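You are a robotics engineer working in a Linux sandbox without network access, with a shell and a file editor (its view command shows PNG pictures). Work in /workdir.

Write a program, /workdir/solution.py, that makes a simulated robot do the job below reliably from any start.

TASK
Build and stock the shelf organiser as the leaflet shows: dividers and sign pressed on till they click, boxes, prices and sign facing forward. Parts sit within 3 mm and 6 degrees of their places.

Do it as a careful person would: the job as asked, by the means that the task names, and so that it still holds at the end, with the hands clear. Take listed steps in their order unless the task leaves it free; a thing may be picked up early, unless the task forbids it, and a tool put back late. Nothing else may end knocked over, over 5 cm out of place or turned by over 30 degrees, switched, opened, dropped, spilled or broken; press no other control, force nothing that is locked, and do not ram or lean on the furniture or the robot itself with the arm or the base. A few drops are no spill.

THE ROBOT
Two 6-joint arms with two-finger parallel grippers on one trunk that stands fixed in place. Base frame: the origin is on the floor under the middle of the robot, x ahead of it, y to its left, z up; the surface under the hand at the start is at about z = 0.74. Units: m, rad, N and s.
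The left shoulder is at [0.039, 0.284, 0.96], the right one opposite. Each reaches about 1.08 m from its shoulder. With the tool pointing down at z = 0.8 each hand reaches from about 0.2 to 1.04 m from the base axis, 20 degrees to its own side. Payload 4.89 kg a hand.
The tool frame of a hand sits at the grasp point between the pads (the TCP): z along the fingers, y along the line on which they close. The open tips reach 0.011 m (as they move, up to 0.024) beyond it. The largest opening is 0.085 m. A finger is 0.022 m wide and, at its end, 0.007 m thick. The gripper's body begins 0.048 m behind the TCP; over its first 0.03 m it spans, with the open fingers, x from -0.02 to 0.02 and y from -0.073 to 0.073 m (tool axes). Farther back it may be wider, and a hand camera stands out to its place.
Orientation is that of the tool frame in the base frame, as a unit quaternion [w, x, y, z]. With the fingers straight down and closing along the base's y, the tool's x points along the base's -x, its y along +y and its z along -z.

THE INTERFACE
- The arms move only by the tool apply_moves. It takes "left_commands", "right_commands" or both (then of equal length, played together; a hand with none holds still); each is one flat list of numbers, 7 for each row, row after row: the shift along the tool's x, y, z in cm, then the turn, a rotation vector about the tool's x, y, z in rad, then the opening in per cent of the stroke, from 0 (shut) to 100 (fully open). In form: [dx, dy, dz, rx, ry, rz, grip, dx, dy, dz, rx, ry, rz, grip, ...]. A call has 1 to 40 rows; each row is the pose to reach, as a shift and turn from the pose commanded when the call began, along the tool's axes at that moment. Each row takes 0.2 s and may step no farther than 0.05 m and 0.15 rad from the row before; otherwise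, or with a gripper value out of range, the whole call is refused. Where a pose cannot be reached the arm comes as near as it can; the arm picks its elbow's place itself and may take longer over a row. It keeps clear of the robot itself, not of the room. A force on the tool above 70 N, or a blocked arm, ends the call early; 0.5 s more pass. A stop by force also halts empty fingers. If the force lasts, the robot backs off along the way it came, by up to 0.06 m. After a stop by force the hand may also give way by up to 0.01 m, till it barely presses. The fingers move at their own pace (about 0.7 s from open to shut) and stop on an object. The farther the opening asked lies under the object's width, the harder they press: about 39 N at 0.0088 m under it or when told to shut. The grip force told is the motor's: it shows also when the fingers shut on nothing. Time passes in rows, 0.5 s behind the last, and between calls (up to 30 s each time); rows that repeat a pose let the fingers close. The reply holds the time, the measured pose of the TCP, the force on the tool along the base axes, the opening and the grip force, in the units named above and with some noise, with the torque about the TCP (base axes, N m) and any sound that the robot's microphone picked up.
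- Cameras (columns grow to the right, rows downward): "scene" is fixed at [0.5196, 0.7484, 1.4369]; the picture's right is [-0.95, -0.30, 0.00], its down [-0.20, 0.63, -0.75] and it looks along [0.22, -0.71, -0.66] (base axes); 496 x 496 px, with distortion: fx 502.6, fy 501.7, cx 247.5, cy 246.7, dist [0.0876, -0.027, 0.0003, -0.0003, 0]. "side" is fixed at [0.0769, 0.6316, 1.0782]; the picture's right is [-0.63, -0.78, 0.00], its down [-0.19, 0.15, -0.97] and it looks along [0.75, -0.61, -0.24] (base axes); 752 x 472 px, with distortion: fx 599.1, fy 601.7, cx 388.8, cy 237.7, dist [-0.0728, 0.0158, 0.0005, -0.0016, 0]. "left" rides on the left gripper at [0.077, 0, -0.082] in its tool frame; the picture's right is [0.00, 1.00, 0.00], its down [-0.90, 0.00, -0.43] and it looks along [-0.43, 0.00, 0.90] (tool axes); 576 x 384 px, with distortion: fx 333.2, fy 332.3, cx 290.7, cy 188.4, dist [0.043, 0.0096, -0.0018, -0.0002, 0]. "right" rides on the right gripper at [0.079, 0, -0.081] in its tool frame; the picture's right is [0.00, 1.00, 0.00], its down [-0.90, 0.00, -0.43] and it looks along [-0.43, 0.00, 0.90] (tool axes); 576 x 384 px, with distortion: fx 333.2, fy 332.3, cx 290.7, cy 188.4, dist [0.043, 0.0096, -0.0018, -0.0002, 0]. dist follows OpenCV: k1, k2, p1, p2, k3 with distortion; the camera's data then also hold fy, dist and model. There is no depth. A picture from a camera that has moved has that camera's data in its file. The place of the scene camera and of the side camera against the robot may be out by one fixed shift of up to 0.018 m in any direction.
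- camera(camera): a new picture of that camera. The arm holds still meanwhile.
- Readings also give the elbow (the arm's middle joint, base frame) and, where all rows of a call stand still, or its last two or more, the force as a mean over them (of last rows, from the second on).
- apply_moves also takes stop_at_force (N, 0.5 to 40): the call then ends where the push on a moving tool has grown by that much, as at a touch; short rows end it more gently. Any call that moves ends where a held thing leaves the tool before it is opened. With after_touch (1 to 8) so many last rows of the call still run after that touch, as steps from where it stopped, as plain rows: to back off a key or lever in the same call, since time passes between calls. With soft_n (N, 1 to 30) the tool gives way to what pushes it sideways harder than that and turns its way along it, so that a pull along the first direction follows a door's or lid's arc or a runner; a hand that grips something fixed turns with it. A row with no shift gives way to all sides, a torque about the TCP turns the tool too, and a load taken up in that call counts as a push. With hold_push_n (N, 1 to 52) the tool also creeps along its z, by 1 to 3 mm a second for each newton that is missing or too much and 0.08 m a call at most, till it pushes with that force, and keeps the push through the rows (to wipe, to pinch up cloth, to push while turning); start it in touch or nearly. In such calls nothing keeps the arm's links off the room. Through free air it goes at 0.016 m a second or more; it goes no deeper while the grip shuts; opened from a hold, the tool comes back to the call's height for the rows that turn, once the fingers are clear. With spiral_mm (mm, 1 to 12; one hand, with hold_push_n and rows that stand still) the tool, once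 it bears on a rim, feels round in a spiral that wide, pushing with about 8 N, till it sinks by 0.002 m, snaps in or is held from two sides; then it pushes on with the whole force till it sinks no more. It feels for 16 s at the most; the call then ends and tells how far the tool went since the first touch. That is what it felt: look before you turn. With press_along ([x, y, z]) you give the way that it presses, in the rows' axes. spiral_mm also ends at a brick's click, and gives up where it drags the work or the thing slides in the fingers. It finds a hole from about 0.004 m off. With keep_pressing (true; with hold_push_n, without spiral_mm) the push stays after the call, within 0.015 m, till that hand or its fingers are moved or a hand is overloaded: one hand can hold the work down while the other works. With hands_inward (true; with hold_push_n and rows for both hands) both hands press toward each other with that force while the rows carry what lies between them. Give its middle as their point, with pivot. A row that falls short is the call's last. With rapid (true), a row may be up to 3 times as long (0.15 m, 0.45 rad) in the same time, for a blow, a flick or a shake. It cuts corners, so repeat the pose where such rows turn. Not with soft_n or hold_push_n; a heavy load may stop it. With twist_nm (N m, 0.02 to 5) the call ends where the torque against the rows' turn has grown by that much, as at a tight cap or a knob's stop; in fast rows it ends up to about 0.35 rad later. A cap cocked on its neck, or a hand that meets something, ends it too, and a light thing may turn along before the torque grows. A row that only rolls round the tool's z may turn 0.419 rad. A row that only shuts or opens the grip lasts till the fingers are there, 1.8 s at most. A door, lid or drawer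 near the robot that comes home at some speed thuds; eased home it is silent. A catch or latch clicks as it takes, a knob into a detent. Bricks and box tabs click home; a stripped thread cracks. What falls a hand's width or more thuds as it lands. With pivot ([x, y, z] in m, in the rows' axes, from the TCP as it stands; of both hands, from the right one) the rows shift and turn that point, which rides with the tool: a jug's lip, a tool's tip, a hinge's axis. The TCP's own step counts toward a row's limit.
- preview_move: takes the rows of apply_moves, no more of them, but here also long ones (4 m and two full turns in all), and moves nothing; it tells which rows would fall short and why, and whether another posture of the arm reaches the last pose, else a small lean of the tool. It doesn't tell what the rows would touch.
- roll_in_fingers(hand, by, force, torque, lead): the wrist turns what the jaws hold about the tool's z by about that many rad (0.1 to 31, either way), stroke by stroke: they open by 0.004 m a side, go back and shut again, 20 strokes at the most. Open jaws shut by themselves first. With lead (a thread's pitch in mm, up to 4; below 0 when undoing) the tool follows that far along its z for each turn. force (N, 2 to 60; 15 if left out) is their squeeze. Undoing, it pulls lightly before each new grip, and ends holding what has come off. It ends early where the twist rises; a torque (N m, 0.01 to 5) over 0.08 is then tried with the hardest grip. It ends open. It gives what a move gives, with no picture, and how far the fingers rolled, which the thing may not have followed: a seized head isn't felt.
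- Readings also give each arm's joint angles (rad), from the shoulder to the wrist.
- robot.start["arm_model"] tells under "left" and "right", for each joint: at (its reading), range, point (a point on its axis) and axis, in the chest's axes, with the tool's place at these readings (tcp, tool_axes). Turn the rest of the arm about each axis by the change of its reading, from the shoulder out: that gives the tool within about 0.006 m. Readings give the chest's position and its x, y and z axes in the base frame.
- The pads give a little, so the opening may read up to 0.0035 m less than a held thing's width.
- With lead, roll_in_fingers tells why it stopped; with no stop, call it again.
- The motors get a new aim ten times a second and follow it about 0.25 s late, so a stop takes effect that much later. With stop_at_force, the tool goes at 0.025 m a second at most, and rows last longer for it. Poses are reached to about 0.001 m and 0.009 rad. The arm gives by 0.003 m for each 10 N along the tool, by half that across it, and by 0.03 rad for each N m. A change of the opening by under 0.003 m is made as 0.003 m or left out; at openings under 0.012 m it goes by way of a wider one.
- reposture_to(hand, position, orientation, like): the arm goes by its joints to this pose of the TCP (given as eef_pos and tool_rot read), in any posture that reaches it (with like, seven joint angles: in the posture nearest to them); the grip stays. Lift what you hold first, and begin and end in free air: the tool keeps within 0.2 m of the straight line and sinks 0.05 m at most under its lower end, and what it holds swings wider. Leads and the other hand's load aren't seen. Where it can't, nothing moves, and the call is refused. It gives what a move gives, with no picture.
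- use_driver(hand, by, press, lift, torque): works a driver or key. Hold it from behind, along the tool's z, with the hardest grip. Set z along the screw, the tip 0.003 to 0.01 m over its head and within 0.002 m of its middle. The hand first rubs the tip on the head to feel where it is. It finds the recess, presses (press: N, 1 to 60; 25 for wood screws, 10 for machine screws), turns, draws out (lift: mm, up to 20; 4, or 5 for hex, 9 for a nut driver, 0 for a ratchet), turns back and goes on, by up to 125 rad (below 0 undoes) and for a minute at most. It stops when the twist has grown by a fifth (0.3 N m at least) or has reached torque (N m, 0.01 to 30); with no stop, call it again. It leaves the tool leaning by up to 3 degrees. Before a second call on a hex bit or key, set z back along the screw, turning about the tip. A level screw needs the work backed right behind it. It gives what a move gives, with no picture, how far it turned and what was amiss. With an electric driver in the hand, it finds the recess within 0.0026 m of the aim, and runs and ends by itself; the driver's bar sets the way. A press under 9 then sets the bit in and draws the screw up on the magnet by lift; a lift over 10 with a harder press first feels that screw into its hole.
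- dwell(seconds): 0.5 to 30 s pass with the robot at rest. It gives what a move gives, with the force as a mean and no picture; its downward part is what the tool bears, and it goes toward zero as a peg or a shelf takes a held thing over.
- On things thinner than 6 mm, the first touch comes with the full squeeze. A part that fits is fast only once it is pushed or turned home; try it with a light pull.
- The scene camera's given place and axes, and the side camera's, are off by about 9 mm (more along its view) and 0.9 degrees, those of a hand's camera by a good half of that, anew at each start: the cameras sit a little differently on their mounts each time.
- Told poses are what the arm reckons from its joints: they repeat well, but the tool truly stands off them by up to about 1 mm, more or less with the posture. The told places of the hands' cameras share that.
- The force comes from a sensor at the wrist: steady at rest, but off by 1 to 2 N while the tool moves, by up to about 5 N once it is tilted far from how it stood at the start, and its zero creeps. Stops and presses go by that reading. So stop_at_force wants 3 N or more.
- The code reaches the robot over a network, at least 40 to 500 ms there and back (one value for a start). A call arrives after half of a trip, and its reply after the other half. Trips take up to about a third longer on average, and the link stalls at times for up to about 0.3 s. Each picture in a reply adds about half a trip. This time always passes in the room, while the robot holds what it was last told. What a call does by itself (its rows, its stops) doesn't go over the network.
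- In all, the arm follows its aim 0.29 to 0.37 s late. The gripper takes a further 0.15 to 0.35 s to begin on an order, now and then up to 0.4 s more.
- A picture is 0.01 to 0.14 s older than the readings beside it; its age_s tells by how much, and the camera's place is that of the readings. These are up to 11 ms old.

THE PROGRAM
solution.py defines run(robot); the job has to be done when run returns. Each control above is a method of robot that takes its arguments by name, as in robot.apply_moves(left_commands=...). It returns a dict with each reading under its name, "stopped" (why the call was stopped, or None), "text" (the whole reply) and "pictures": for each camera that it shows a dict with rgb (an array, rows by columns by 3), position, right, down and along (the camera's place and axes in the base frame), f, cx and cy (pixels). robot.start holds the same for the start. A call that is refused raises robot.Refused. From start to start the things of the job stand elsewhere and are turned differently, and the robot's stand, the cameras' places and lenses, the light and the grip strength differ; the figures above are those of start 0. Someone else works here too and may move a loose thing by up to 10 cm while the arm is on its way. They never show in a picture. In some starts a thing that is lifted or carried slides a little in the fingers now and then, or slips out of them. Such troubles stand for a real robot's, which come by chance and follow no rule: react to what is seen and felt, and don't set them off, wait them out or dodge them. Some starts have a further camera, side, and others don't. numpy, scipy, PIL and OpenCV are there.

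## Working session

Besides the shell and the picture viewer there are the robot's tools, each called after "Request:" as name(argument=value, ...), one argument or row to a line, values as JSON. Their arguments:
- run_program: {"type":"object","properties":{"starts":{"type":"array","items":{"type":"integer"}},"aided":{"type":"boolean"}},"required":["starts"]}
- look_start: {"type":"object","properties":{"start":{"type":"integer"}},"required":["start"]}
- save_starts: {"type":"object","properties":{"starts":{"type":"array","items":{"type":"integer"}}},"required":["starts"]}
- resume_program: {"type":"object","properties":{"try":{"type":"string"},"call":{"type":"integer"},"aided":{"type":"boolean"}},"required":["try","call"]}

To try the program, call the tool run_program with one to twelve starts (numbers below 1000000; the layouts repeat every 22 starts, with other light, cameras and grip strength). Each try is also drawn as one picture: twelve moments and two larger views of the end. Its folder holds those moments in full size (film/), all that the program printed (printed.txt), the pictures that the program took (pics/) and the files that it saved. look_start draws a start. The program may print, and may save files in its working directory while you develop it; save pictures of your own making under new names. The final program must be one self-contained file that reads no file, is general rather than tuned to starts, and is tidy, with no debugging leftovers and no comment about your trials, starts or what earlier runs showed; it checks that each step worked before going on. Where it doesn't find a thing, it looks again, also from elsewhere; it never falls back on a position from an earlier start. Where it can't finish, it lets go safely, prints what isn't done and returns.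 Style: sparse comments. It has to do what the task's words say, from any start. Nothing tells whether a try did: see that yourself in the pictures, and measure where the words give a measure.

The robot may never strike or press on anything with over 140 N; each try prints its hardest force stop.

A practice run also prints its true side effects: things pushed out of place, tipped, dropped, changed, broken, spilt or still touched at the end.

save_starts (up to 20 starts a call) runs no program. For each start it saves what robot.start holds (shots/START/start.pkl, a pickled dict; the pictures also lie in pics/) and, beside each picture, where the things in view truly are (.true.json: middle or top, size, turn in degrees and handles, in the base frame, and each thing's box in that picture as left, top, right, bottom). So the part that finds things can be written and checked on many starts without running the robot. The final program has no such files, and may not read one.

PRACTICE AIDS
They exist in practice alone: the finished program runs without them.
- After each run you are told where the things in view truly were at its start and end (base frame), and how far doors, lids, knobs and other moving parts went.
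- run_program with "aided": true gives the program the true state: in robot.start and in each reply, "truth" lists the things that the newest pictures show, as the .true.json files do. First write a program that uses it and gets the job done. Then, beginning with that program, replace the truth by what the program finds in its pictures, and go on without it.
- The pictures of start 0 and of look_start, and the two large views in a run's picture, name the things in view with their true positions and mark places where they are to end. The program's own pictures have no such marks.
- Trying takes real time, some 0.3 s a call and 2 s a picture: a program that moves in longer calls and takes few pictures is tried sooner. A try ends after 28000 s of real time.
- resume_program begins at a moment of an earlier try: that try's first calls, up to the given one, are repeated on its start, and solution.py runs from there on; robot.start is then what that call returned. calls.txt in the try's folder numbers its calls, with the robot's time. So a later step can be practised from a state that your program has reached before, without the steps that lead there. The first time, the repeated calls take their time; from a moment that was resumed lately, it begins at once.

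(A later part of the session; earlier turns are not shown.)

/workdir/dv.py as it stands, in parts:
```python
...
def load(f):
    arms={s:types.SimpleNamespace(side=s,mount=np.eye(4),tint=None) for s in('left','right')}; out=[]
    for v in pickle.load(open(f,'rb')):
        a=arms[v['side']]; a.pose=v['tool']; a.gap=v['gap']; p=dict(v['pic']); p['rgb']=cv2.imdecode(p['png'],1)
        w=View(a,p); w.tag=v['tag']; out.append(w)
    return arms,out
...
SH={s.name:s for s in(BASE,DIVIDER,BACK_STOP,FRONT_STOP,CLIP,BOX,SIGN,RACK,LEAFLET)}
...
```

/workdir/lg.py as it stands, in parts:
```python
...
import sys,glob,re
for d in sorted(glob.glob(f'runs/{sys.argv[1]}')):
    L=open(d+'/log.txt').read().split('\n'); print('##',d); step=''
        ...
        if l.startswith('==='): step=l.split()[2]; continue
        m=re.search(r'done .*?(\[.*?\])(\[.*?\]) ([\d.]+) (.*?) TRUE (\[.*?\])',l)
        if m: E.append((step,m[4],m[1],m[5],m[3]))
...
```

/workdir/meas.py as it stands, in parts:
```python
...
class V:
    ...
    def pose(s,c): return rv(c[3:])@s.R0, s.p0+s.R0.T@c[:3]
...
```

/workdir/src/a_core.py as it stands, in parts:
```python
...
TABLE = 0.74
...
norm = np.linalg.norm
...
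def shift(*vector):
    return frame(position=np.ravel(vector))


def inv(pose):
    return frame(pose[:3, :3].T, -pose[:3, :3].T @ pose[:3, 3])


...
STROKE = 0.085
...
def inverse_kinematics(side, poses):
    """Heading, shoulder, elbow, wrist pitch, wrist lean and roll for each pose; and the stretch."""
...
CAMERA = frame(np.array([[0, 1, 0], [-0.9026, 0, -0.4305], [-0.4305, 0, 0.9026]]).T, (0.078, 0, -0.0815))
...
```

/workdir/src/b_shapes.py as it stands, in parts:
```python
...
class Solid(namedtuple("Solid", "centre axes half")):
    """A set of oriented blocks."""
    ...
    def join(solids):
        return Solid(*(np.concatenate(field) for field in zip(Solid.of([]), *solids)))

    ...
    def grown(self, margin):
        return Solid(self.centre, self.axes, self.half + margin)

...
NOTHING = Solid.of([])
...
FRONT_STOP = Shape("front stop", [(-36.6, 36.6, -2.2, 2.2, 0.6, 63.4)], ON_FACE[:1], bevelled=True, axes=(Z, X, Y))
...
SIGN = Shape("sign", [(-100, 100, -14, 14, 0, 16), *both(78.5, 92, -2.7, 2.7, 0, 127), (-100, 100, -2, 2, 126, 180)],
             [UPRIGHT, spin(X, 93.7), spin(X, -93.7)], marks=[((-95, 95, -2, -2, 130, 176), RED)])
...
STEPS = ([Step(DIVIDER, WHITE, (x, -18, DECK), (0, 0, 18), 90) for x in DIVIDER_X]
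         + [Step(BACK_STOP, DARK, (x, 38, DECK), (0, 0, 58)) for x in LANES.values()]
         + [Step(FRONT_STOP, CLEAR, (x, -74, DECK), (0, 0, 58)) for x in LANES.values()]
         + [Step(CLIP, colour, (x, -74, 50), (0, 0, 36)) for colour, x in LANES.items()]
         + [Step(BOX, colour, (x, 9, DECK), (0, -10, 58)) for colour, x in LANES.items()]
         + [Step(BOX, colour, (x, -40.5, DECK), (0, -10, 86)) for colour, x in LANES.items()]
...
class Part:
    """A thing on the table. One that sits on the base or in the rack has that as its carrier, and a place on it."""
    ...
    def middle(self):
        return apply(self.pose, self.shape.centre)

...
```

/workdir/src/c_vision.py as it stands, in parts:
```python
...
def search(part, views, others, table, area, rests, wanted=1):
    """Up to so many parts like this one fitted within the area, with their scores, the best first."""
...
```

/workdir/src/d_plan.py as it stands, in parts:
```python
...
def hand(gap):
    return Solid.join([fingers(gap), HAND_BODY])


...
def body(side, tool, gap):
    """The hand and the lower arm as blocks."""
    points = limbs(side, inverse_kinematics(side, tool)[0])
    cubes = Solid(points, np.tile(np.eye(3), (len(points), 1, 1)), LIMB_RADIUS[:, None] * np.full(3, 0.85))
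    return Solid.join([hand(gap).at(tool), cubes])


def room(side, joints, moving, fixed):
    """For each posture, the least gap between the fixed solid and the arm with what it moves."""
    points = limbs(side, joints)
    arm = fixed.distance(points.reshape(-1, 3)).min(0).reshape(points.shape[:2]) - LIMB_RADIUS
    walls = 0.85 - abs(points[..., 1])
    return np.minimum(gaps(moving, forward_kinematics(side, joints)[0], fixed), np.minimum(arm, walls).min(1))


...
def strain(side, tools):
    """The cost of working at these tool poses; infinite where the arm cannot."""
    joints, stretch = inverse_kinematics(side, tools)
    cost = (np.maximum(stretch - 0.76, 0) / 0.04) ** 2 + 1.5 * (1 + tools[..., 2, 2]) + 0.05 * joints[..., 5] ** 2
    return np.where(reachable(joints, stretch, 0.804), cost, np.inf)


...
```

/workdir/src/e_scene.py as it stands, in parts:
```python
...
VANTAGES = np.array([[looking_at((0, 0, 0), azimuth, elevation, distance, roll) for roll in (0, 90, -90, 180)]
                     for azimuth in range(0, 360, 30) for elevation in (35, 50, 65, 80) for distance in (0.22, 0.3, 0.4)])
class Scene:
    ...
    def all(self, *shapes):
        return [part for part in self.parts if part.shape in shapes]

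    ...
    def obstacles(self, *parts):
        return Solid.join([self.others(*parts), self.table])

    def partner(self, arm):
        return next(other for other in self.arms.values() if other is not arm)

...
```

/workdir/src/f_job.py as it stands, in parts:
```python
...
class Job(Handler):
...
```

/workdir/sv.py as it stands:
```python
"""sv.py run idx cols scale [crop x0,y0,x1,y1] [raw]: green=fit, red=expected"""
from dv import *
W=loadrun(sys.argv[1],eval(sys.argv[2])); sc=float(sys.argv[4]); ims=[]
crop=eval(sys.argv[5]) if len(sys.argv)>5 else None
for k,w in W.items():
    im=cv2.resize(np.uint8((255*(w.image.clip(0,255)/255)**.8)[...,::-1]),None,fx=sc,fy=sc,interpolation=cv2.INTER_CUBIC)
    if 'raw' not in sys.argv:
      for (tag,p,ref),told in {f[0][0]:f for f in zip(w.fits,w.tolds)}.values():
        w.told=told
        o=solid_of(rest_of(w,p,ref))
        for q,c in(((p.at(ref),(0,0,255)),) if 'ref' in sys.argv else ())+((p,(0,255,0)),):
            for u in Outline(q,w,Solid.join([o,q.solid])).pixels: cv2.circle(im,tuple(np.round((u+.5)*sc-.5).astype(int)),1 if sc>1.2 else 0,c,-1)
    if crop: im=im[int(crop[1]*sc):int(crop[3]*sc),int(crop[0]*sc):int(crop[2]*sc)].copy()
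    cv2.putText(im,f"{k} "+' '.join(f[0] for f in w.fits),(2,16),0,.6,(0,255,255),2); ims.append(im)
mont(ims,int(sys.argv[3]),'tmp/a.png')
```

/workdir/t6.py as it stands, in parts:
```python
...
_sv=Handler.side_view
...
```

```bash
cd /workdir && awk '/=== step 13/,0' runs/013_start17/log.txt | cut -c1-190 | head -120
```

```text
=== step 13 call 584
[584 1530s] leg pink box [ 0.669 -0.227  0.8  ] [('r', 'x54', [-0.0, -0.3, 1.0], [0.7, 0.15], 0.0)]
[589 1548s] seen v142 [0.5 1.3 0. ][ 0.   0.  -0.6] 0.89 
[592 1556s] grip 0.0532 0.054
[598 1575s] base v143 [0.8 0.8 0.2] 0.94 0.15 
[598 1575s] base v144 [-4.4 -0.4 -0.9] 0.84 0.14 
[598 1575s] hold v143 v144 [ 3.  -0.5 -1.3][ 0.1  0.3 -0. ] 0.71 
[598 1575s] hold v143 v144 [ 3.1 -0.5 -1.4][0.1 0.3 0. ] 0.70 
[598 1575s] hold v143 v144 [ 3.1 -0.5 -1.3][0.1 0.3 0. ] 0.71 
[603 1586s] lower None [-0.5 -0.3 -0.1]
[607 1590s] base v145 [-0.3 -0.1  0.1] 0.95 0.13 
[607 1590s] base v146 [-4.1 -0.3 -1. ] 0.86 0.14 
[607 1590s] done v145 v146 [-0.7 -0.2 -0.3][ 0.  -0.  -0.2] 0.85 pink box TRUE [-1.  -0.9 -0. ] yaw 0.0 tilt 0
=== step 14 call 607
[607 1590s] leg teal box [ 0.736 -0.124  0.801] [('l', 'x54', [-0.0, -0.0, 1.0], [0.78, 0.13], 0.0)]
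[611 1603s] seen v147 [ 0.7  1.9 -0. ][-0.  -0.  -0.4] 0.67 
[614 1610s] grip 0.0532 0.054
[620 1626s] base v148 [-2.8  0.8  0.3] 0.81 0.06 
[620 1626s] base v149 [ 3.6 -1.8 -0.8] 0.88 0.07 
[620 1626s] hold v148 v149 [-0.9 -1.3 -0.2][-0.3  0.2 -0.2] 0.75 
[620 1626s] hold v148 v149 [-0.3 -0.5 -0.1][-0.1  0.1 -0. ] 0.75 
[620 1626s] hold v148 v149 [-0.2 -0.3 -0. ][-0.1 -0.1 -0.1] 0.73 
[625 1637s] lower force [-0.6 -0.4 -0.1]
[629 1641s] base v150 [-0.1  0.   0. ] 0.84 0.05 
[629 1641s] base v151 [ 3.7 -1.9 -0.9] 0.87 0.07 
[629 1641s] done v150 v151 [-1.1 -0.4 -0.7][ 0. -0.  0.] 0.92 teal box TRUE [-0.8 -1.  -0. ] yaw 0.0 tilt 0
=== step 15 call 629
[629 1641s] leg orange box [ 0.761 -0.225  0.8  ] [('r', 'x54', [-0.0, -0.5, 0.9], [0.86, 0.11], 0.0)]
[633 1653s] seen v152 [0.4 0.  0. ][-0.  -0.   0.2] 0.92 
[636 1659s] grip 0.0536 0.054
[642 1674s] base v153 [ 3.  -1.2  0.2] 0.84 0.20 
[642 1674s] base v154 [-3.3  0.5  0.3] 0.87 0.10 
[642 1674s] hold v153 v154 [ 1.8  0.1 -1.9][-0.  -0.1  0.4] 0.55 
[642 1674s] hold v153 v154 [ 1.8  0.1 -1.9][-0.  -0.1  0.4] 0.57 
[642 1674s] hold v153 v154 [ 1.8  0.1 -1.9][-0.  -0.1  0.4] 0.57 
[647 1685s] lower force [-0.1 -1.2  0.1]
[651 1689s] base v155 [ 0.  -0.1 -0.2] 0.90 0.19 
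[651 1689s] base v156 [-3.3  0.6  0.6] 0.89 0.10 
[651 1689s] done v155 v156 [ 0.8 -2.4 -0.3][ 0.  0. -0.] 0.92 orange box TRUE [ 0.8 -2.9 -0. ] yaw 0.0 tilt 0
[655 1704s] base v157 [-1.2  0.7  0.9] 0.80 0.07 
[655 1704s] done v155 v156 v157 [ 0.8 -2.  -0.6][ 0.  0. -0.] 0.82 orange box TRUE [ 0.8 -2.9 -0. ] yaw 0.0 tilt 0
the orange box is not in its place; trying again
[655 1704s] leg orange box [0.865 0.108 0.813] [('l', 'y44', [-0.5, -0.0, 0.9], [0.86, 0.11], 0.0)]
[659 1714s] seen v158 [-6.8 -1.2 -0. ][ 0.   0.  -0.1] 0.54 
[662 1721s] grip 0.0435 0.044
the left hand has no free way; trying again
[665 1725s] hold v159 [-2.3 -1.1  3.4][-0.2 -0.3  0.2] 0.70 
[665 1725s] hold v159 [ 1.3  0.4 -0.3][-0.1  0.3  0.2] 0.63 
[665 1725s] hold v159 [ 1.3  0.4 -0.3][-0.1  0.3  0.2] 0.62 
[667 1730s] down force [ 0.4  0.  -1.4]
[670 1734s] seen v160 [-2.4  1.4 -0. ][ 0.   0.  -0.2] 0.67 
[670 1734s] leg orange box [0.856 0.111 0.813] [('l', 'y44', [-0.3, -0.0, 1.0], [0.86, 0.11], 0.0)]
[673 1738s] seen v161 [ 1.7 -0.5 -0. ][0.  0.  0.4] 0.86 
[676 1745s] grip 0.0435 0.044
[682 1758s] base v162 [-4.4  0.  -1.1] 0.85 0.15 
[682 1758s] base v163 [4.3 0.1 1.4] 0.90 0.10 
[682 1758s] hold v162 v163 [ 0.1 -0.1  0.6][-0.3 -0.2 -0.1] 0.75 
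[682 1758s] hold v162 v163 [ 0.  -0.1  0.4][-0.2 -0.  -0. ] 0.75 
[682 1758s] hold v162 v163 [ 0.  -0.1  0.5][-0.2 -0.1 -0.1] 0.76 
[687 1768s] lower force [-0.7  0.1  0.1]
[691 1772s] base v164 [ 0.1 -0.5 -0.1] 0.83 0.15 
[691 1772s] base v165 [4.2 0.6 1.6] 0.91 0.10 
[691 1772s] done v164 v165 [-0.2  0.  -0.6][-0.   0.   0.1] 0.90 orange box TRUE [-0.9 -0.3 -0. ] yaw 0.0 tilt 0
=== step 16 call 691
[691 1772s] leg pink box [ 0.954 -0.346  0.8  ] [('r', 'x54', [-0.0, -0.3, 1.0], [0.68, 0.1], 0.0)]
[695 1787s] seen v166 [0.2 0.8 0. ][ 0. -0. -0.] 0.90 
[698 1793s] grip 0.0532 0.054
[704 1808s] base v167 [4.3 1.  0.9] 0.87 0.08 
[704 1808s] base v168 [-4.   0.4 -0.8] 0.90 0.25 
[704 1808s] hold v167 v168 [-0.3 -0.9 -0.5][-0.1  0.3 -0.1] 0.65 
[704 1808s] hold v167 v168 [ 0.3 -0.5 -1.9][ 0.1 -0.2  0. ] 0.71 
[704 1808s] hold v167 v168 [ 0.2 -0.5 -1.7][ 0.1 -0.2  0.1] 0.69 
[709 1821s] lower None [ 0.4  0.  -0.8]
[713 1825s] base v169 [ 0.  -0.1 -0. ] 0.93 0.06 
[713 1825s] base v170 [-4.1  0.5 -0.8] 0.89 0.26 
[713 1825s] done v169 v170 [ 0.2 -0.5 -0.3][-0.   0.   0.3] 0.89 pink box TRUE [ 0.1 -1.3  0. ] yaw 0.0 tilt 0
=== step 17 call 713
[713 1825s] leg sign [ 0.95  -0.137  0.832] [('r', 'x14', [-0.0, -0.6, 0.8], [0.8, -0.12], 0.0)]
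[717 1837s] seen v171 [ 0.1  1.3 -0. ][ 0.  -0.  -0.5] 0.75 
[720 1844s] grip 0.0141 0.0135
[723 1848s] hold v172 [-0.2 -0.4  1.3][ 0.2 -0.2 -0.2] 0.88 
[725 1852s] down force [0.3 0.8 1.3]
[728 1856s] seen v173 [-0.8  0.9  0. ][ 0.  -0.   0.2] 0.85 
[728 1856s] leg teal box [ 1.021 -0.148  0.8  ] [('r', 'y44', [-0.5, -0.0, 0.9], [0.7, -0.05], 0.0)]
[731 1864s] seen v174 [ 2.4 -0.2  0. ][-0.   0.  -0.6] 0.90 
[734 1870s] grip 0.0435 0.044
[737 1878s] hold v175 [-1.8 -0.7 -0.6][-0.3  0.2  0.2] 0.86 
[739 1882s] down force [ 0.4 -0.1  0.7]
[742 1886s] seen v176 [-0.5  0.3  0. ][0.  0.  0.1] 0.90 
[742 1886s] leg teal box [ 0.699 -0.05   0.8  ] [('l', 'x54', [-0.0, -0.0, 1.0], [0.77, 0.08], 0.0)]
[746 1899s] seen v177 [-4.8  2.3 -0. ][-0.  -0.   0.3] 0.87 
[749 1906s] grip 0.0532 0.054
[755 1920s] base v178 [-2.9  1.   0.2] 0.81 0.09 
[755 1920s] base v179 [ 3.2 -1.7 -0.7] 0.85 0.11 
[755 1920s] hold v178 v179 [-0.8 -0.8 -1.8][-0.3  0.1 -0.2] 0.75 
[755 1920s] hold v178 v179 [-0.7 -0.7 -1.9][-0.3  0.1 -0.2] 0.77 
[755 1920s] hold v178 v179 [-0.5 -0.6 -1.8][-0.3 -0.1 -0.2] 0.73 
[760 1932s] lower force [-0.1 -0.6 -0.1]
[764 1936s] base v180 [-0.1  0.4  0.1] 0.77 0.07 
[764 1936s] base v181 [ 3.3 -2.1 -0.7] 0.85 0.11 
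[764 1936s] done v180 v181 [-0.1 -0.1 -0.6][ 0.  -0.   0.3] 0.89 teal box TRUE [ 0.  -0.5  0. ] yaw 0.0 tilt 0
=== step 18 call 764
[764 1936s] leg orange box [ 0.705 -0.35   0.8  ] [('r', 'x54', [-0.0, -0.3, 1.0], [0.85, 0.06], 0.0)]
[768 1949s] seen v182 [-0.4 -0.3 -0. ][-0.  -0.   0.9] 0.88 
[771 1956s] grip 0.0532 0.054
[777 1970s] base v183 [ 2.5 -2.6 -0.4] 0.73 0.11 
[777 1970s] base v184 [-4.   1.6  0.4] 0.78 0.10 
[777 1970s] hold v183 v184 [-0.5  0.3  2.7][0.2 0.3 0.2] 0.71 
[777 1970s] hold v183 v184 [-0.6  0.3  2.9][0.2 0.4 0.3] 0.71 
[777 1970s] hold v183 v184 [-0.6  0.3  2.9][0.2 0.4 0.3] 0.71 
[782 1982s] lower None [-0.5 -1.2  0.2]
[786 1987s] base v185 [-0.1 -0.1 -0.2] 0.68 0.09 
[786 1987s] base v186 [-3.9  1.8  0.7] 0.78 0.10 
[786 1987s] done v185 v186 [ 0.5 -1.  -0.8][-0.  0.  0.] 0.82 orange box TRUE [ 0.2 -0.6  0. ] yaw 1.0 tilt 0
=== step 19 call 786
[786 1987s] leg sign [ 0.801 -0.125  0.83 ] [('r', 'y4', [-0.0, -0.0, 1.0], [0.73, -0.07], 0.0)]
[791 2002s] seen v187 [-0.1 -2.2 -0. ][-0. -0. -0.] 0.80 
[794 2009s] grip 0.004 0.004
[797 2015s] hold v188 [-0.  -0.1 -0.4][-0.2 -0.   0. ] 0.85 
[799 2019s] down force [0.2 0.8 1.7]
```

```bash
cd /workdir && awk '/=== step 7/,/=== step 8/' runs/013_start15/log.txt | cut -c1-170 | head -60; echo; awk '/=== step 9/,/=== step 10/' runs/013_start17/log.txt | cut -c1-170
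```

```text
=== step 7 call 340
[340 737s] leg front stop [0.755 0.436 0.776] [('l', 'y5', [0.5, -0.0, 0.9], [0.76, 0.17], 0.0)]
[345 752s] seen v80 [ 0.3 -0.5 -0. ][ 1.4  0.  -0.1] 0.80 
[348 757s] grip 0.0049 0.005
[353 770s] base v81 [0.3 0.  0.4] 0.84 0.12 
[353 770s] hold v81 [-0.2 -1.4 -0.1][ 0.1  0.  -0.1] 0.59 
[353 770s] hold v81 [-0.4 -0.3  0.2][-0.  -0.1 -0. ] 0.45 
[353 770s] hold v81 [-3.8  0.   4.6][ 0.  -4.7 -0. ] 0.58 
[358 777s] lower force [-0.2  0.5 44.9]
[361 781s] base v82 [0.1 0.1 0. ] 0.83 0.11 
[361 781s] hold v82 [-0.9  0.6 -0.5][0. 0. 0.] 0.49 
[361 781s] hold v82 [-1.8  0.3  0.6][-0.  -0.4  0. ] 0.42 
[361 781s] hold v82 [-5.3  0.2  4.3][ 0.  -5.5 -0. ] 0.65 
[366 788s] lower force [-0.1 -0.1 37.5]
[367 805s] spiral None [-2.  -1.3 35.9]
[370 810s] base v83 [ 0.1 -0.3  0. ] 0.80 0.15 
[370 810s] hold v83 [-0.1  0.   0.1][-0. -0.  0.] 0.58 
[370 810s] hold v83 [-1.8  0.1  0.3][-0.  -0.5  0. ] 0.67 
[370 810s] hold v83 [-14.    0.1  -5.2][-0.  -2.7  0. ] 0.50 
[375 817s] lower force [-0.7 -0.5 35.4]
[376 834s] spiral None [ 0.   0.8 34.9]
the front stop does not go home; trying again
[380]   ?? clear front stop [0.751, 0.435, 0.804] -95.0 tilt 9 known
[380 844s] hold v84 [-0.   1.2  0.1][-0. -0.  0.] 0.44 
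[380 844s] hold v84 [ 6.2 -0.   3.1][-0.   0.5  0. ] 0.54 
[380 844s] hold v84 [ 4.8 -0.   7. ][-0.  -1.3  0. ] 0.58 
[382 847s] down force [-4.2  2.2 13.9]
[385]   ?? clear front stop [0.791, 0.442, 0.755] -102.0 tilt 112 known
[385 850s] seen v85 [-0.  -0.1 -0. ][ 0.2 -0.  -0.1] 0.43 
the front stop is not where it was; trying again
[394 871s] audit v86 v87 v88 [ 0.2 -1.   0. ][-0.   0.   0.1] 0.74 rack 
[394 871s] found v86 v87 v88 front stop [0.791 0.442 0.757] [0.03 0.91 0.41] 0.77
[401 890s] found v86 v87 v88 v89 v90 v91 front stop [0.791 0.442 0.757] [0.03 0.91 0.41] 0.80
[401 890s] leg front stop [0.71  0.44  0.776] [('l', 'y5', [-0.5, -0.0, 0.9], [0.76, 0.17], 0.0)]
[404 901s] seen v92 [ 0.2 -0.2 -0. ][-0.8  0.  -0.1] 0.69 
[407 907s] grip 0.0049 0.005
[411 915s] base v93 [-0.2  0.1  0.1] 0.92 0.11 
[411 915s] hold v93 [ 0.  -1.4 -0.1][ 0.1  0.  -0.1] 0.61 
[411 915s] hold v93 [-1.7  0.2  0.1][ 0.  -0.1 -0. ] 0.38 
[411 915s] hold v93 [-4.3 -0.   3.3][ 0.  -3.6 -0. ] 0.63 
[416 924s] lower None [-0.6 -0.4 -1.3]
[420 927s] base v94 [ 0.1  0.1 -0.3] 0.87 0.07 
[420 927s] base v95 [0. 0. 0.] 0.00 14.14 
[420 927s] done v94 [ 0.6  0.4 -0.1][ 0.  -0.  -0.4] 0.80 front stop TRUE [ 0.5 -0.  -0. ] yaw 0.0 tilt 0
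[423 938s] base v96 [2.9 1.4 1. ] 0.89 0.13 
[423 938s] done v94 v96 [ 0.6  0.5 -0.1][ 0.  -0.  -0.1] 0.88 front stop TRUE [ 0.5 -0.  -0. ] yaw 0.0 tilt 0
=== step 8 call 423

=== step 9 call 483
[483 1308s] leg front stop [0.799 0.503 0.776] [('l', 'y5', [-0.3, -0.0, 1.0], [0.84, 0.03], 0.0)]
[487 1320s] seen v120 [-0.1 -1.4 -0. ][ 0.7 -0.  -0.5] 0.74 
[490 1327s] grip 0.0047 0.005
[496 1342s] base v121 [-0.3  0.2 -0.8] 0.95 0.07 
[496 1342s] base v122 [ 4.5 -0.   0.1] 0.92 0.19 
[496 1342s] hold v121 v122 [ 2.1 -2.1 -1.9][0.2 0.2 0.1] 0.85 
[501 1350s] lower force [ 0.1 -0.8 45.2]
[506 1356s] base v123 [ 0.  -0.1  0.2] 0.94 0.07 
[506 1356s] base v124 [4.3 0.1 0.8] 0.93 0.14 
[506 1356s] hold v123 v124 [-0.2 -0.2 -0.7][ 0.2 -0.   0. ] 0.88 
[511 1364s] lower force [ 1.1 -0.5 46.8]
[512]   !! None stopped in row 6 (left hand): it sank and bears again, or is held from two sides; the commanded pose is now th
[512 1382s] spiral stopped in row 6 (left hand): it sank and bears again, or is held from two sides; the commanded pose is now the measured one [ 0.1 -0.7  0.6]
[516 1386s] base v125 [ 0.1 -0.1 -0.3] 0.94 0.07 
[516 1386s] base v126 [4.2 0.2 1. ] 0.93 0.14 
[516 1386s] done v125 v126 [0.5 0.4 0.4][0.  0.  0.4] 0.71 front stop TRUE [ 0.3 -0.1  0. ] yaw -180.0 tilt 0
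=== step 10 call 516
```

```bash
cd /workdir && cat > st.py <<'E'
"""st.py glob: stats of logs"""
import sys,glob,re,numpy as np,collections
P=lambda s:np.array(s.strip('[]').split(),float)
D=collections.defaultdict(list); one=collections.Counter(); tot=collections.Counter(); low=collections.defaultdict(list)
for d in sorted(glob.glob(f'runs/{sys.argv[1]}')):
    step=-1; kind=''
    for l in open(d+'/log.txt'):
        if l.startswith('==='): step=int(l.split()[2]); kind='div' if step<4 else 'back' if step<7 else 'front' if step<10 else 'clip' if step<13 else 'box' if step<19 else 'sign'; continue
        m=re.search(r'done .*?(\[.*?\])(\[.*?\]) ([\d.]+) (.*?) TRUE (\[.*?\])',l)
        if m: D[m[4].split()[-1] if 'stop' not in m[4] else m[4]].append(np.r_[P(m[1]),P(m[5])])
        if '] hold' in l: last=len(re.findall(r' v\d+',l))
        if '] lower' in l: tot[kind]+=1; one[kind]+=last==1; low[kind].append(P(l[l.rindex('['):].strip()))
for k,v in D.items():
    v=np.array(v); e=v[:,:3]-v[:,3:]; print(k,len(v),'true mean',v[:,3:].mean(0).round(2),'sd',v[:,3:].std(0).round(2),'seen-true mean',e.mean(0).round(2),'sd',e.std(0).round(2))
for k in tot: print(k,'lowers',tot[k],'one view',one[k],'missed',sum(x[2]>4.5 for x in low[k]),'sd',np.std(low[k],0)[:2].round(2))
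E
python3 st.py '013_*'
```

```text
back stop 12 true mean [ 0.08 -0.17 -0.5 ] sd [0.33 0.4  0.  ] seen-true mean [-0.12  0.16  0.2 ] sd [0.39 0.28 0.19]
front stop 13 true mean [ 0.25 -0.08  0.  ] sd [0.41 0.34 0.  ] seen-true mean [-0.21  0.14  0.25] sd [0.38 0.35 0.21]
clip 24 true mean [ 0.2  -0.31  0.  ] sd [0.66 0.41 0.  ] seen-true mean [-0.11  0.31 -0.6 ] sd [0.48 0.26 0.32]
box 52 true mean [-0.03 -0.6   0.  ] sd [0.84 0.8  0.  ] seen-true mean [-0.04  0.41 -0.59] sd [0.51 0.33 0.22]
div lowers 17 one view 0 missed 3 sd [0.39 0.36]
back lowers 12 one view 0 missed 0 sd [0.36 0.26]
front lowers 16 one view 4 missed 5 sd [0.47 0.47]
clip lowers 12 one view 0 missed 0 sd [0.33 0.36]
box lowers 26 one view 0 missed 0 sd [0.57 0.49]
sign lowers 4 one view 1 missed 0 sd [0.08 0.11]
```

```bash
cd /workdir && python3 sv.py 013_start15 '[80,81,82,93]' 2 1.3 '(60,0,520,384)' ref
```

```text
(no output)
```

View /workdir/tmp/a.png

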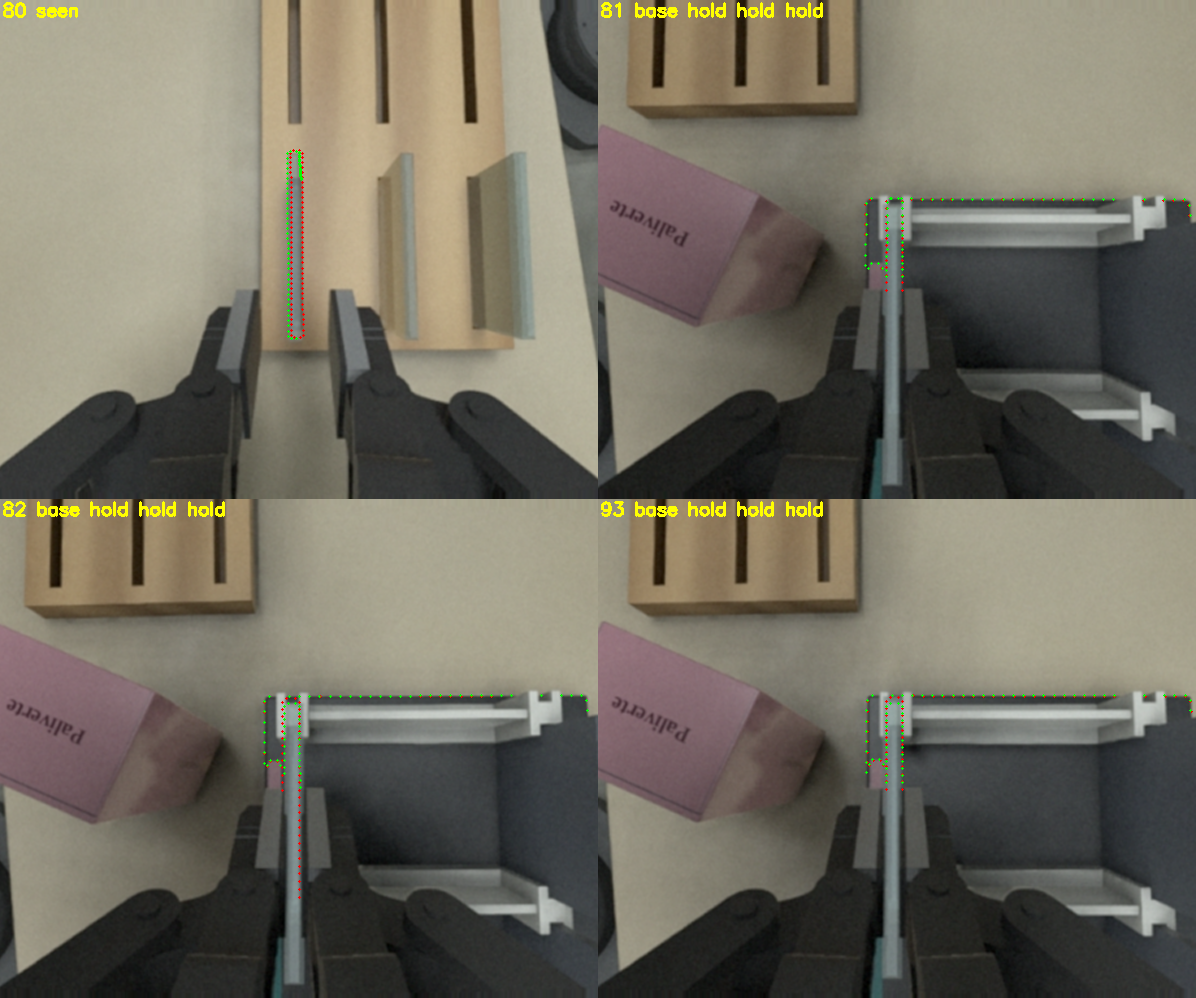

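```bash
cd /workdir && cat t8.py; cat t6.py | head -60
```

```text
from t6 import *
from topv import topview
import t6
def from_state(f):
    job=Job(types.SimpleNamespace(start=None)); job.shunned=[]
    st=pickle.load(open(f,'rb')); job.parts=[Part(SH[n],c,p) for n,c,p,_ in st['parts']]; job.table=Solid(*st['table']); job.base=job.parts[0]; return job
a=from_state('runs/011_start14/survey.pkl'); b=from_state('runs/011_start14/state0.pkl')
print(desc(a.base.pose,BASE),desc(b.base.pose,BASE))
mont([topview(j.parts,j.table,400) for j in (a,b)],2,'tmp/a.png',1)
for v in [(-.12,0.02,0),(-.12,0,0),(-.14,-.02,0),(-.12,-.04,0)]:
    v=np.array(v); path=np.array([shift(f*v)@b.base.pose for f in np.linspace(.15,1,7)]); mv=b.loose(*MOVABLE)
    print(v,gaps(BASE.solid,path,b.others(b.base,*mv)).min(),[str(p) for p in mv if gaps(BASE.solid,path,p.solid).min()<.008],len(b.pull_grasps(v,b.obstacles(b.base,*mv))),b.difficulty(v[None]).max())
"""kinematic dry run of the planning on surveyed layouts"""
from dv import *
import dv,os,traceback
G=vars(dv)
LOG=[]
def nt(tag,*a):
    if tag=='leg': LOG.append(a[0].shape.name[:2]+':'+a[1][0].side[0]+f"{np.degrees(np.arccos(min(1,-(a[1][0].station.pose@a[1][0].grasp.pose)[2,2]))):.0f}")
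    if tag=='pull': LOG.append(f'PULL{a[0].round()[:2]}{a[1]}')
    if tag=='difficulty': LOG.append(f'D{a[0].max():.1f}/{a[0].sum():.0f}')
G['note']=nt
G['print']=lambda m:LOG.append('!'+m[4:30])
def play(self,poses,rest=0,**o):
    self.aim=self.pose=poses[-1]; self.gap=self.opening if self.opening>0 else self.want; self.rows=getattr(self,'rows',0)+len(poses)+rest+3.5
    if self.held: self.held.pose=self.pose@self.hold
    if 'hold_push_n' in o: self.heard='snap'
    if 'stop_at_force' in o and self.held: return None
Arm.play=play
def read(self,r): self.pose=mirrored(self.side,PARKED); self.gap=.085
Arm.read=read
_c=Handler.close_on
def close_on(self,arm,part,grasp):
    arm.want=grasp.width; _c(self,arm,part,grasp._replace(width=grasp.width+(.004 if part.shape is BOX else 0)) if 0 else grasp)
Handler.close_on=close_on
_g=Arm.grip
def grip(self,o):
    _g(self,o)
    if hasattr(self,'want') and abs(o-self.want+.004)<1e-6: self.gap=self.want
Arm.grip=grip
Scene.snap=lambda self,arm:types.SimpleNamespace(camera=arm.pose@CAMERA,arm=arm,told=np.eye(4))
Handler.confirm=lambda *a:True
Handler.inspect_hold=lambda *a:1
Scene.anchor=lambda self,*a:self.base.pose
Handler.check=lambda *a:True
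def _find(self,p): LOG.append('find'); self.put(p,p.last)
Scene.find=_find
_sv=Handler.side_view
def sv(self,arm,tools):
    v=_sv(self,arm,tools)
    if v is None: LOG.append('(nosv)')
    else:
        s=v.camera[:3,3]-arm.held.middle; c=abs(s@arm.pose[:3,1])/norm(s)
        if c<.4: LOG.append(f'(sv{c:.1f})')
    return v
Handler.side_view=sv
def job_for(s):
    job=Job(types.SimpleNamespace(start=None,Refused=KeyError))
    if os.path.exists(f'tmp/survey{s}.pkl'):
        st=pickle.load(open(f'tmp/survey{s}.pkl','rb')); job.parts=[Part(SH[n],CLEAR if n=='front stop' else c,p) for n,c,p,_ in st['parts']]; job.table=Solid(*st['table'])
    else:
        cal,P,tb=pickle.load(open(f'tmp/parts{s}.pkl','rb')); job.parts=[Part(SH[n],c,p) for n,c,p in P]; job.table=Solid(*tb)
        if s==10: job.parts.pop(1)
        rack=job.all(RACK)[0]; k=1 if rack.pose[1,0]<0 else -1
        for sl in SLOTS: job.parts.append(Part(BACK_STOP,DARK,rack.pose@sl) if sl[0,3]*k>0 else Part(FRONT_STOP,CLEAR,rack.pose@sl))
    rack=job.all(RACK)[0]
    for p in job.all(*STOPS): p.carrier,p.place=rack,inv(rack.pose)@p.pose
    job.base=job.parts[0]; return job
if __name__=='__main__':
  for s in eval(sys.argv[1]):
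    job=job_for(s); LOG.clear(); t0=time.time()
    try: job.work(); job.withdraw()
```

```bash
cd /workdir && cat > t10.py <<'E'
"""state at a view -> job with a kinematic robot"""
from t6 import *
def at_view(run,k):
    raw=pickle.load(open(f'runs/{run}/views.pkl','rb')); st=raw[k]['state']
    job=Job(types.SimpleNamespace(start=None,Refused=KeyError))
    job.parts=[Part(SH[n],c,p) for n,c,p,_ in st['parts']]
    for p,(_,_,_,place),(c,last,at,unsure) in zip(job.parts,st['parts'],st['more']):
        p.carrier,p.last,p.taken_at,p.unsure=None if c is None else job.parts[c],last,at,unsure
        p.place=next((s.place for s in STEPS if place is not None and np.allclose(s.place,place)),place)
    job.base=job.parts[0]; job.table=Solid(*st['table'])
    for s,a in job.arms.items(): a.mount,a.tint,a.opening,a.aim=st['arms'][s]; a.pose=a.aim; a.gap=a.opening
    return job,job.arms[raw[k]['side']]
if __name__=='__main__':
  for run,k,sh in(('013_start15',81,FRONT_STOP),('013_start12',128,SIGN)):
    job,arm=at_view(run,k); part=min(job.all(sh),key=lambda p:norm(p.middle-arm.pose[:3,3])); arm.held=part; arm.hold=inv(arm.pose)@part.pose; arm.gap=.005
    print(arm.side,arm.pose[:3].round(2),part.middle)
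    down=.058 if sh is FRONT_STOP else .018
    tool=shift(0,0,-down)@arm.pose; tools=[arm.pose,tool,tool@shift(0,0,-.06)]
    reserved=Solid.join([body(arm.side,t,STROKE).grown(.03) for t in tools]); o=job.partner(arm)
    target=(part.middle+np.r_[part.middle[:2],TABLE])/2; T=shift(target)@VANTAGES
    s=strain(o.side,T); ok=np.isfinite(s); print('reach',ok.sum())
    for name,fx in(('obst',job.obstacles()),('res',Solid.join([job.obstacles(),reserved]))):
        r=room(o.side,inverse_kinematics(o.side,T[ok])[0],hand(STROKE),fx); print(name,(r>.019).sum())
    eyes=(T[ok]@CAMERA)[:,:3,3][r>.019]-part.middle; print(np.unique(eyes.round(2),axis=0)[:20].tolist())
    print(_sv if 0 else '', __import__('t6')._sv(job,arm,tools))
E
python3 t10.py
```

```text
left [[ 0.11  0.99  0.06  0.76]
 [ 0.86 -0.12  0.5   0.16]
 [ 0.5  -0.   -0.87  0.87]] [0.7645 0.1697 0.8421]
reach 171
obst 151
res 2
[[-0.33, 0.0, 0.18], [-0.25, 0.0, 0.12]]
 None
left [[-0.87  0.    0.49  0.69]
 [ 0.    1.    0.   -0.03]
 [-0.49  0.   -0.87  1.  ]] [ 0.905  -0.0338  0.861 ]
reach 189
obst 115
res 36
[[-0.16, -0.28, 0.17], [-0.15, -0.08, 0.3], [-0.13, -0.22, 0.25], [-0.12, -0.21, 0.11], [-0.11, -0.06, 0.21], [-0.1, -0.17, 0.17], [-0.08, -0.15, 0.3], [-0.07, -0.0, 0.33], [-0.05, -0.0, 0.23], [-0.03, -0.06, 0.33], [-0.03, -0.05, 0.23], [0.0, -0.33, 0.17], [0.0, -0.26, 0.25], [0.0, -0.25, 0.11], [0.0, -0.19, 0.17], [0.0, -0.17, 0.3], [0.0, -0.13, 0.21], [0.0, -0.05, 0.23], [0.03, -0.06, 0.33], [0.03, -0.05, 0.23]]
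 None
```

```bash
cd /workdir && cat > t11.py <<'E'
from t10 import *
import t6
_m=Scene.move
def mv(self,arm,tool,reserved=NOTHING):
    j=inverse_kinematics(arm.side,tool)[0]; o=self.partner(arm)
    fx=Solid.join([self.obstacles(),body(o.side,o.pose,o.gap).grown(.02),reserved])
    print('try',arm.side,arm.aim[:3,3].round(2),tool[:3,3].round(2),j.round(1),room(arm.side,np.array([arm.joints,j]),hand(arm.gap),fx).round(3),arm.held)
    _m(self,arm,tool,reserved)
Scene.move=mv
for run,k,sh in(('013_start15',81,FRONT_STOP),('013_start12',128,SIGN)):
    job,arm=at_view(run,k); part=min(job.all(sh),key=lambda p:norm(p.middle-arm.pose[:3,3])); arm.held=part; arm.hold=inv(arm.pose)@part.pose; arm.gap=.005
    down=.058 if sh is FRONT_STOP else .018
    tool=shift(0,0,-down)@arm.pose; tools=[arm.pose,tool,tool@shift(0,0,-.06)]
    print(run,t6._sv(job,arm,tools))
E
python3 t11.py | cut -c1-150 | head -30; awk '/=== step 19/,0' runs/013_start12/log.txt | cut -c1-170 | head -12
```

```text
try right [ 0.55 -0.6   1.1 ] [0.59 0.17 0.87] [-0.9  1.1  1.4 -1.3  0.9 -2.9] [0.02 0.02] None
try right [ 0.55 -0.6   1.1 ] [0.5  0.17 0.93] [-1.   1.   1.5 -1.3  1.  -2.9] [0.02 0.02] None
013_start15 None
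try right [ 0.9  -0.04  0.94] [ 0.91 -0.17  0.94] [ 0.   1.   0.7  0.  -0.5 -1.6] [-0.003  0.017] None
try right [ 0.9  -0.04  0.94] [ 0.91 -0.25  1.  ] [ 0.1  0.9  0.6  0.1 -0.5 -1.7] [-0.003  0.02 ] None
try right [ 0.9  -0.04  0.94] [ 0.87 -0.19  0.91] [ 0.1  0.8  1.5 -0.6 -0.9 -2.7] [-0.003  0.02 ] None
try right [ 0.9  -0.04  0.94] [ 0.87 -0.27  0.97] [ 0.2  0.7  1.5 -0.4 -1.  -2.9] [-0.003  0.02 ] None
try right [ 0.9  -0.04  0.94] [ 0.84 -0.15  0.94] [-0.   0.7  1.3 -0.3 -0.4 -0.9] [-0.003  0.02 ] None
try right [ 0.9  -0.04  0.94] [ 0.86 -0.19  0.91] [ 0.1  0.9  1.1  0.2 -1.   0. ] [-0.003  0.02 ] None
try right [ 0.9  -0.04  0.94] [ 0.87 -0.16  0.95] [ 0.   0.7  1.4 -0.5 -0.6 -2.8] [-0.003  0.007] None
try right [ 0.9  -0.04  0.94] [ 0.95 -0.19  0.91] [ 0.1  1.2  0.5  0.2 -1.   2.6] [-0.003  0.02 ] None
try right [ 0.9  -0.04  0.94] [ 0.91 -0.18  0.93] [ 0.1  1.   0.8  0.3 -1.1  1.2] [-0.003  0.02 ] None
try right [ 0.9  -0.04  0.94] [ 0.91 -0.13  0.97] [-0.1  1.1  0.4 -0.  -0.3 -1.5] [-0.003  0.004] None
try right [ 0.9  -0.04  0.94] [ 0.87 -0.22  1.02] [ 0.1  0.6  1.4 -0.5 -0.7 -2.9] [-0.003  0.02 ] None
try right [ 0.9  -0.04  0.94] [ 0.91 -0.25  1.  ] [ 0.2  1.   0.7  0.4 -1.1  1.1] [-0.003  0.02 ] None
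try right [ 0.9  -0.04  0.94] [ 0.8  -0.22  1.  ] [ 0.1  0.5  1.4 -0.2 -0.5 -1.1] [-0.003  0.02 ] None
try right [ 0.9  -0.04  0.94] [ 0.82 -0.26  0.97] [ 0.2  0.7  1.2  0.4 -1.  -0.2] [-0.003  0.02 ] None
try right [ 0.9  -0.04  0.94] [ 0.82 -0.17  1.05] [-0.1  0.7  1.  -0.1 -0.2 -1. ] [-0.003  0.02 ] None
try right [ 0.9  -0.04  0.94] [ 0.75 -0.22  0.97] [ 0.1  0.5  2.  -0.9 -0.5 -2.2] [-0.003  0.02 ] None
try right [ 0.9  -0.04  0.94] [ 0.94 -0.16  0.95] [ 0.1  1.   0.7 -0.1 -0.8  2.8] [-0.003  0.02 ] None
try right [ 0.9  -0.04  0.94] [ 0.84 -0.21  1.02] [ 0.1  0.8  0.9  0.2 -0.8  0.1] [-0.003  0.02 ] None
try right [ 0.9  -0.04  0.94] [ 0.83 -0.16  0.93] [ 0.1  0.8  1.6 -0.7 -1.   2.4] [-0.003  0.02 ] None
try right [ 0.9  -0.04  0.94] [ 0.8  -0.22  1.  ] [ 0.2  0.6  1.7 -0.6 -1.   2.2] [-0.003  0.02 ] None
try right [ 0.9  -0.04  0.94] [ 0.91 -0.15  0.96] [ 0.1  1.   0.8  0.1 -0.9  1.5] [-0.003  0.003] None
try right [ 0.9  -0.04  0.94] [ 0.87 -0.16  1.07] [-0.1  0.6  1.2 -0.5 -0.4 -2.9] [-0.003  0.02 ] None
try right [ 0.9  -0.04  0.94] [ 0.91 -0.19  1.05] [ 0.1  0.9  0.6  0.1 -0.9  1.4] [-0.003  0.02 ] None
try right [ 0.9  -0.04  0.94] [ 0.92 -0.12  0.98] [-0.   0.9  0.9 -0.2 -0.6  2.8] [-0.003  0.013] None
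try right [ 0.9  -0.04  0.94] [ 0.83 -0.17  1.05] [ 0.1  0.6  1.5 -0.5 -0.8  2.2] [-0.003  0.02 ] None
try right [ 0.9  -0.04  0.94] [ 0.94 -0.16  1.07] [ 0.   0.9  0.6 -0.2 -0.6  2.8] [-0.003  0.02 ] None
try right [ 0.9  -0.04  0.94] [ 0.85 -0.11  0.98] [-0.1  0.8  1.1 -0.2 -0.6  1.1] [-0.003  0.018] None
=== step 19 call 555
[555 1232s] leg sign [ 0.959 -0.324  0.83 ] [('r', 'y4', [0.7, -0.0, 0.7], [0.9, -0.03], 0.0)]
[559 1247s] seen v126 [ 0.4  0.4 -0. ][ 0.   0.  -0.2] 0.87 
[562 1254s] grip 0.004 0.004
[568 1266s] base v127 [-4.7  0.9  0.1] 0.26 3.20 
[568 1266s] base v128 [-0.6 -1.5 -0.2] 0.93 0.12 
[568 1266s] hold v128 [2.7 0.  3.8][0.1 0.1 0. ] 0.76 
[568 1266s] hold v128 [ 2.9 -0.6  4.1][0.  0.1 0. ] 0.78 
[568 1266s] hold v128 [ 3.  -0.7  4.1][0.  0.1 0. ] 0.79 
[573 1275s] lower force [ 0.1 -0.   0.6]
[574]   !! snap 
[574 1277s] press 25 snap
```

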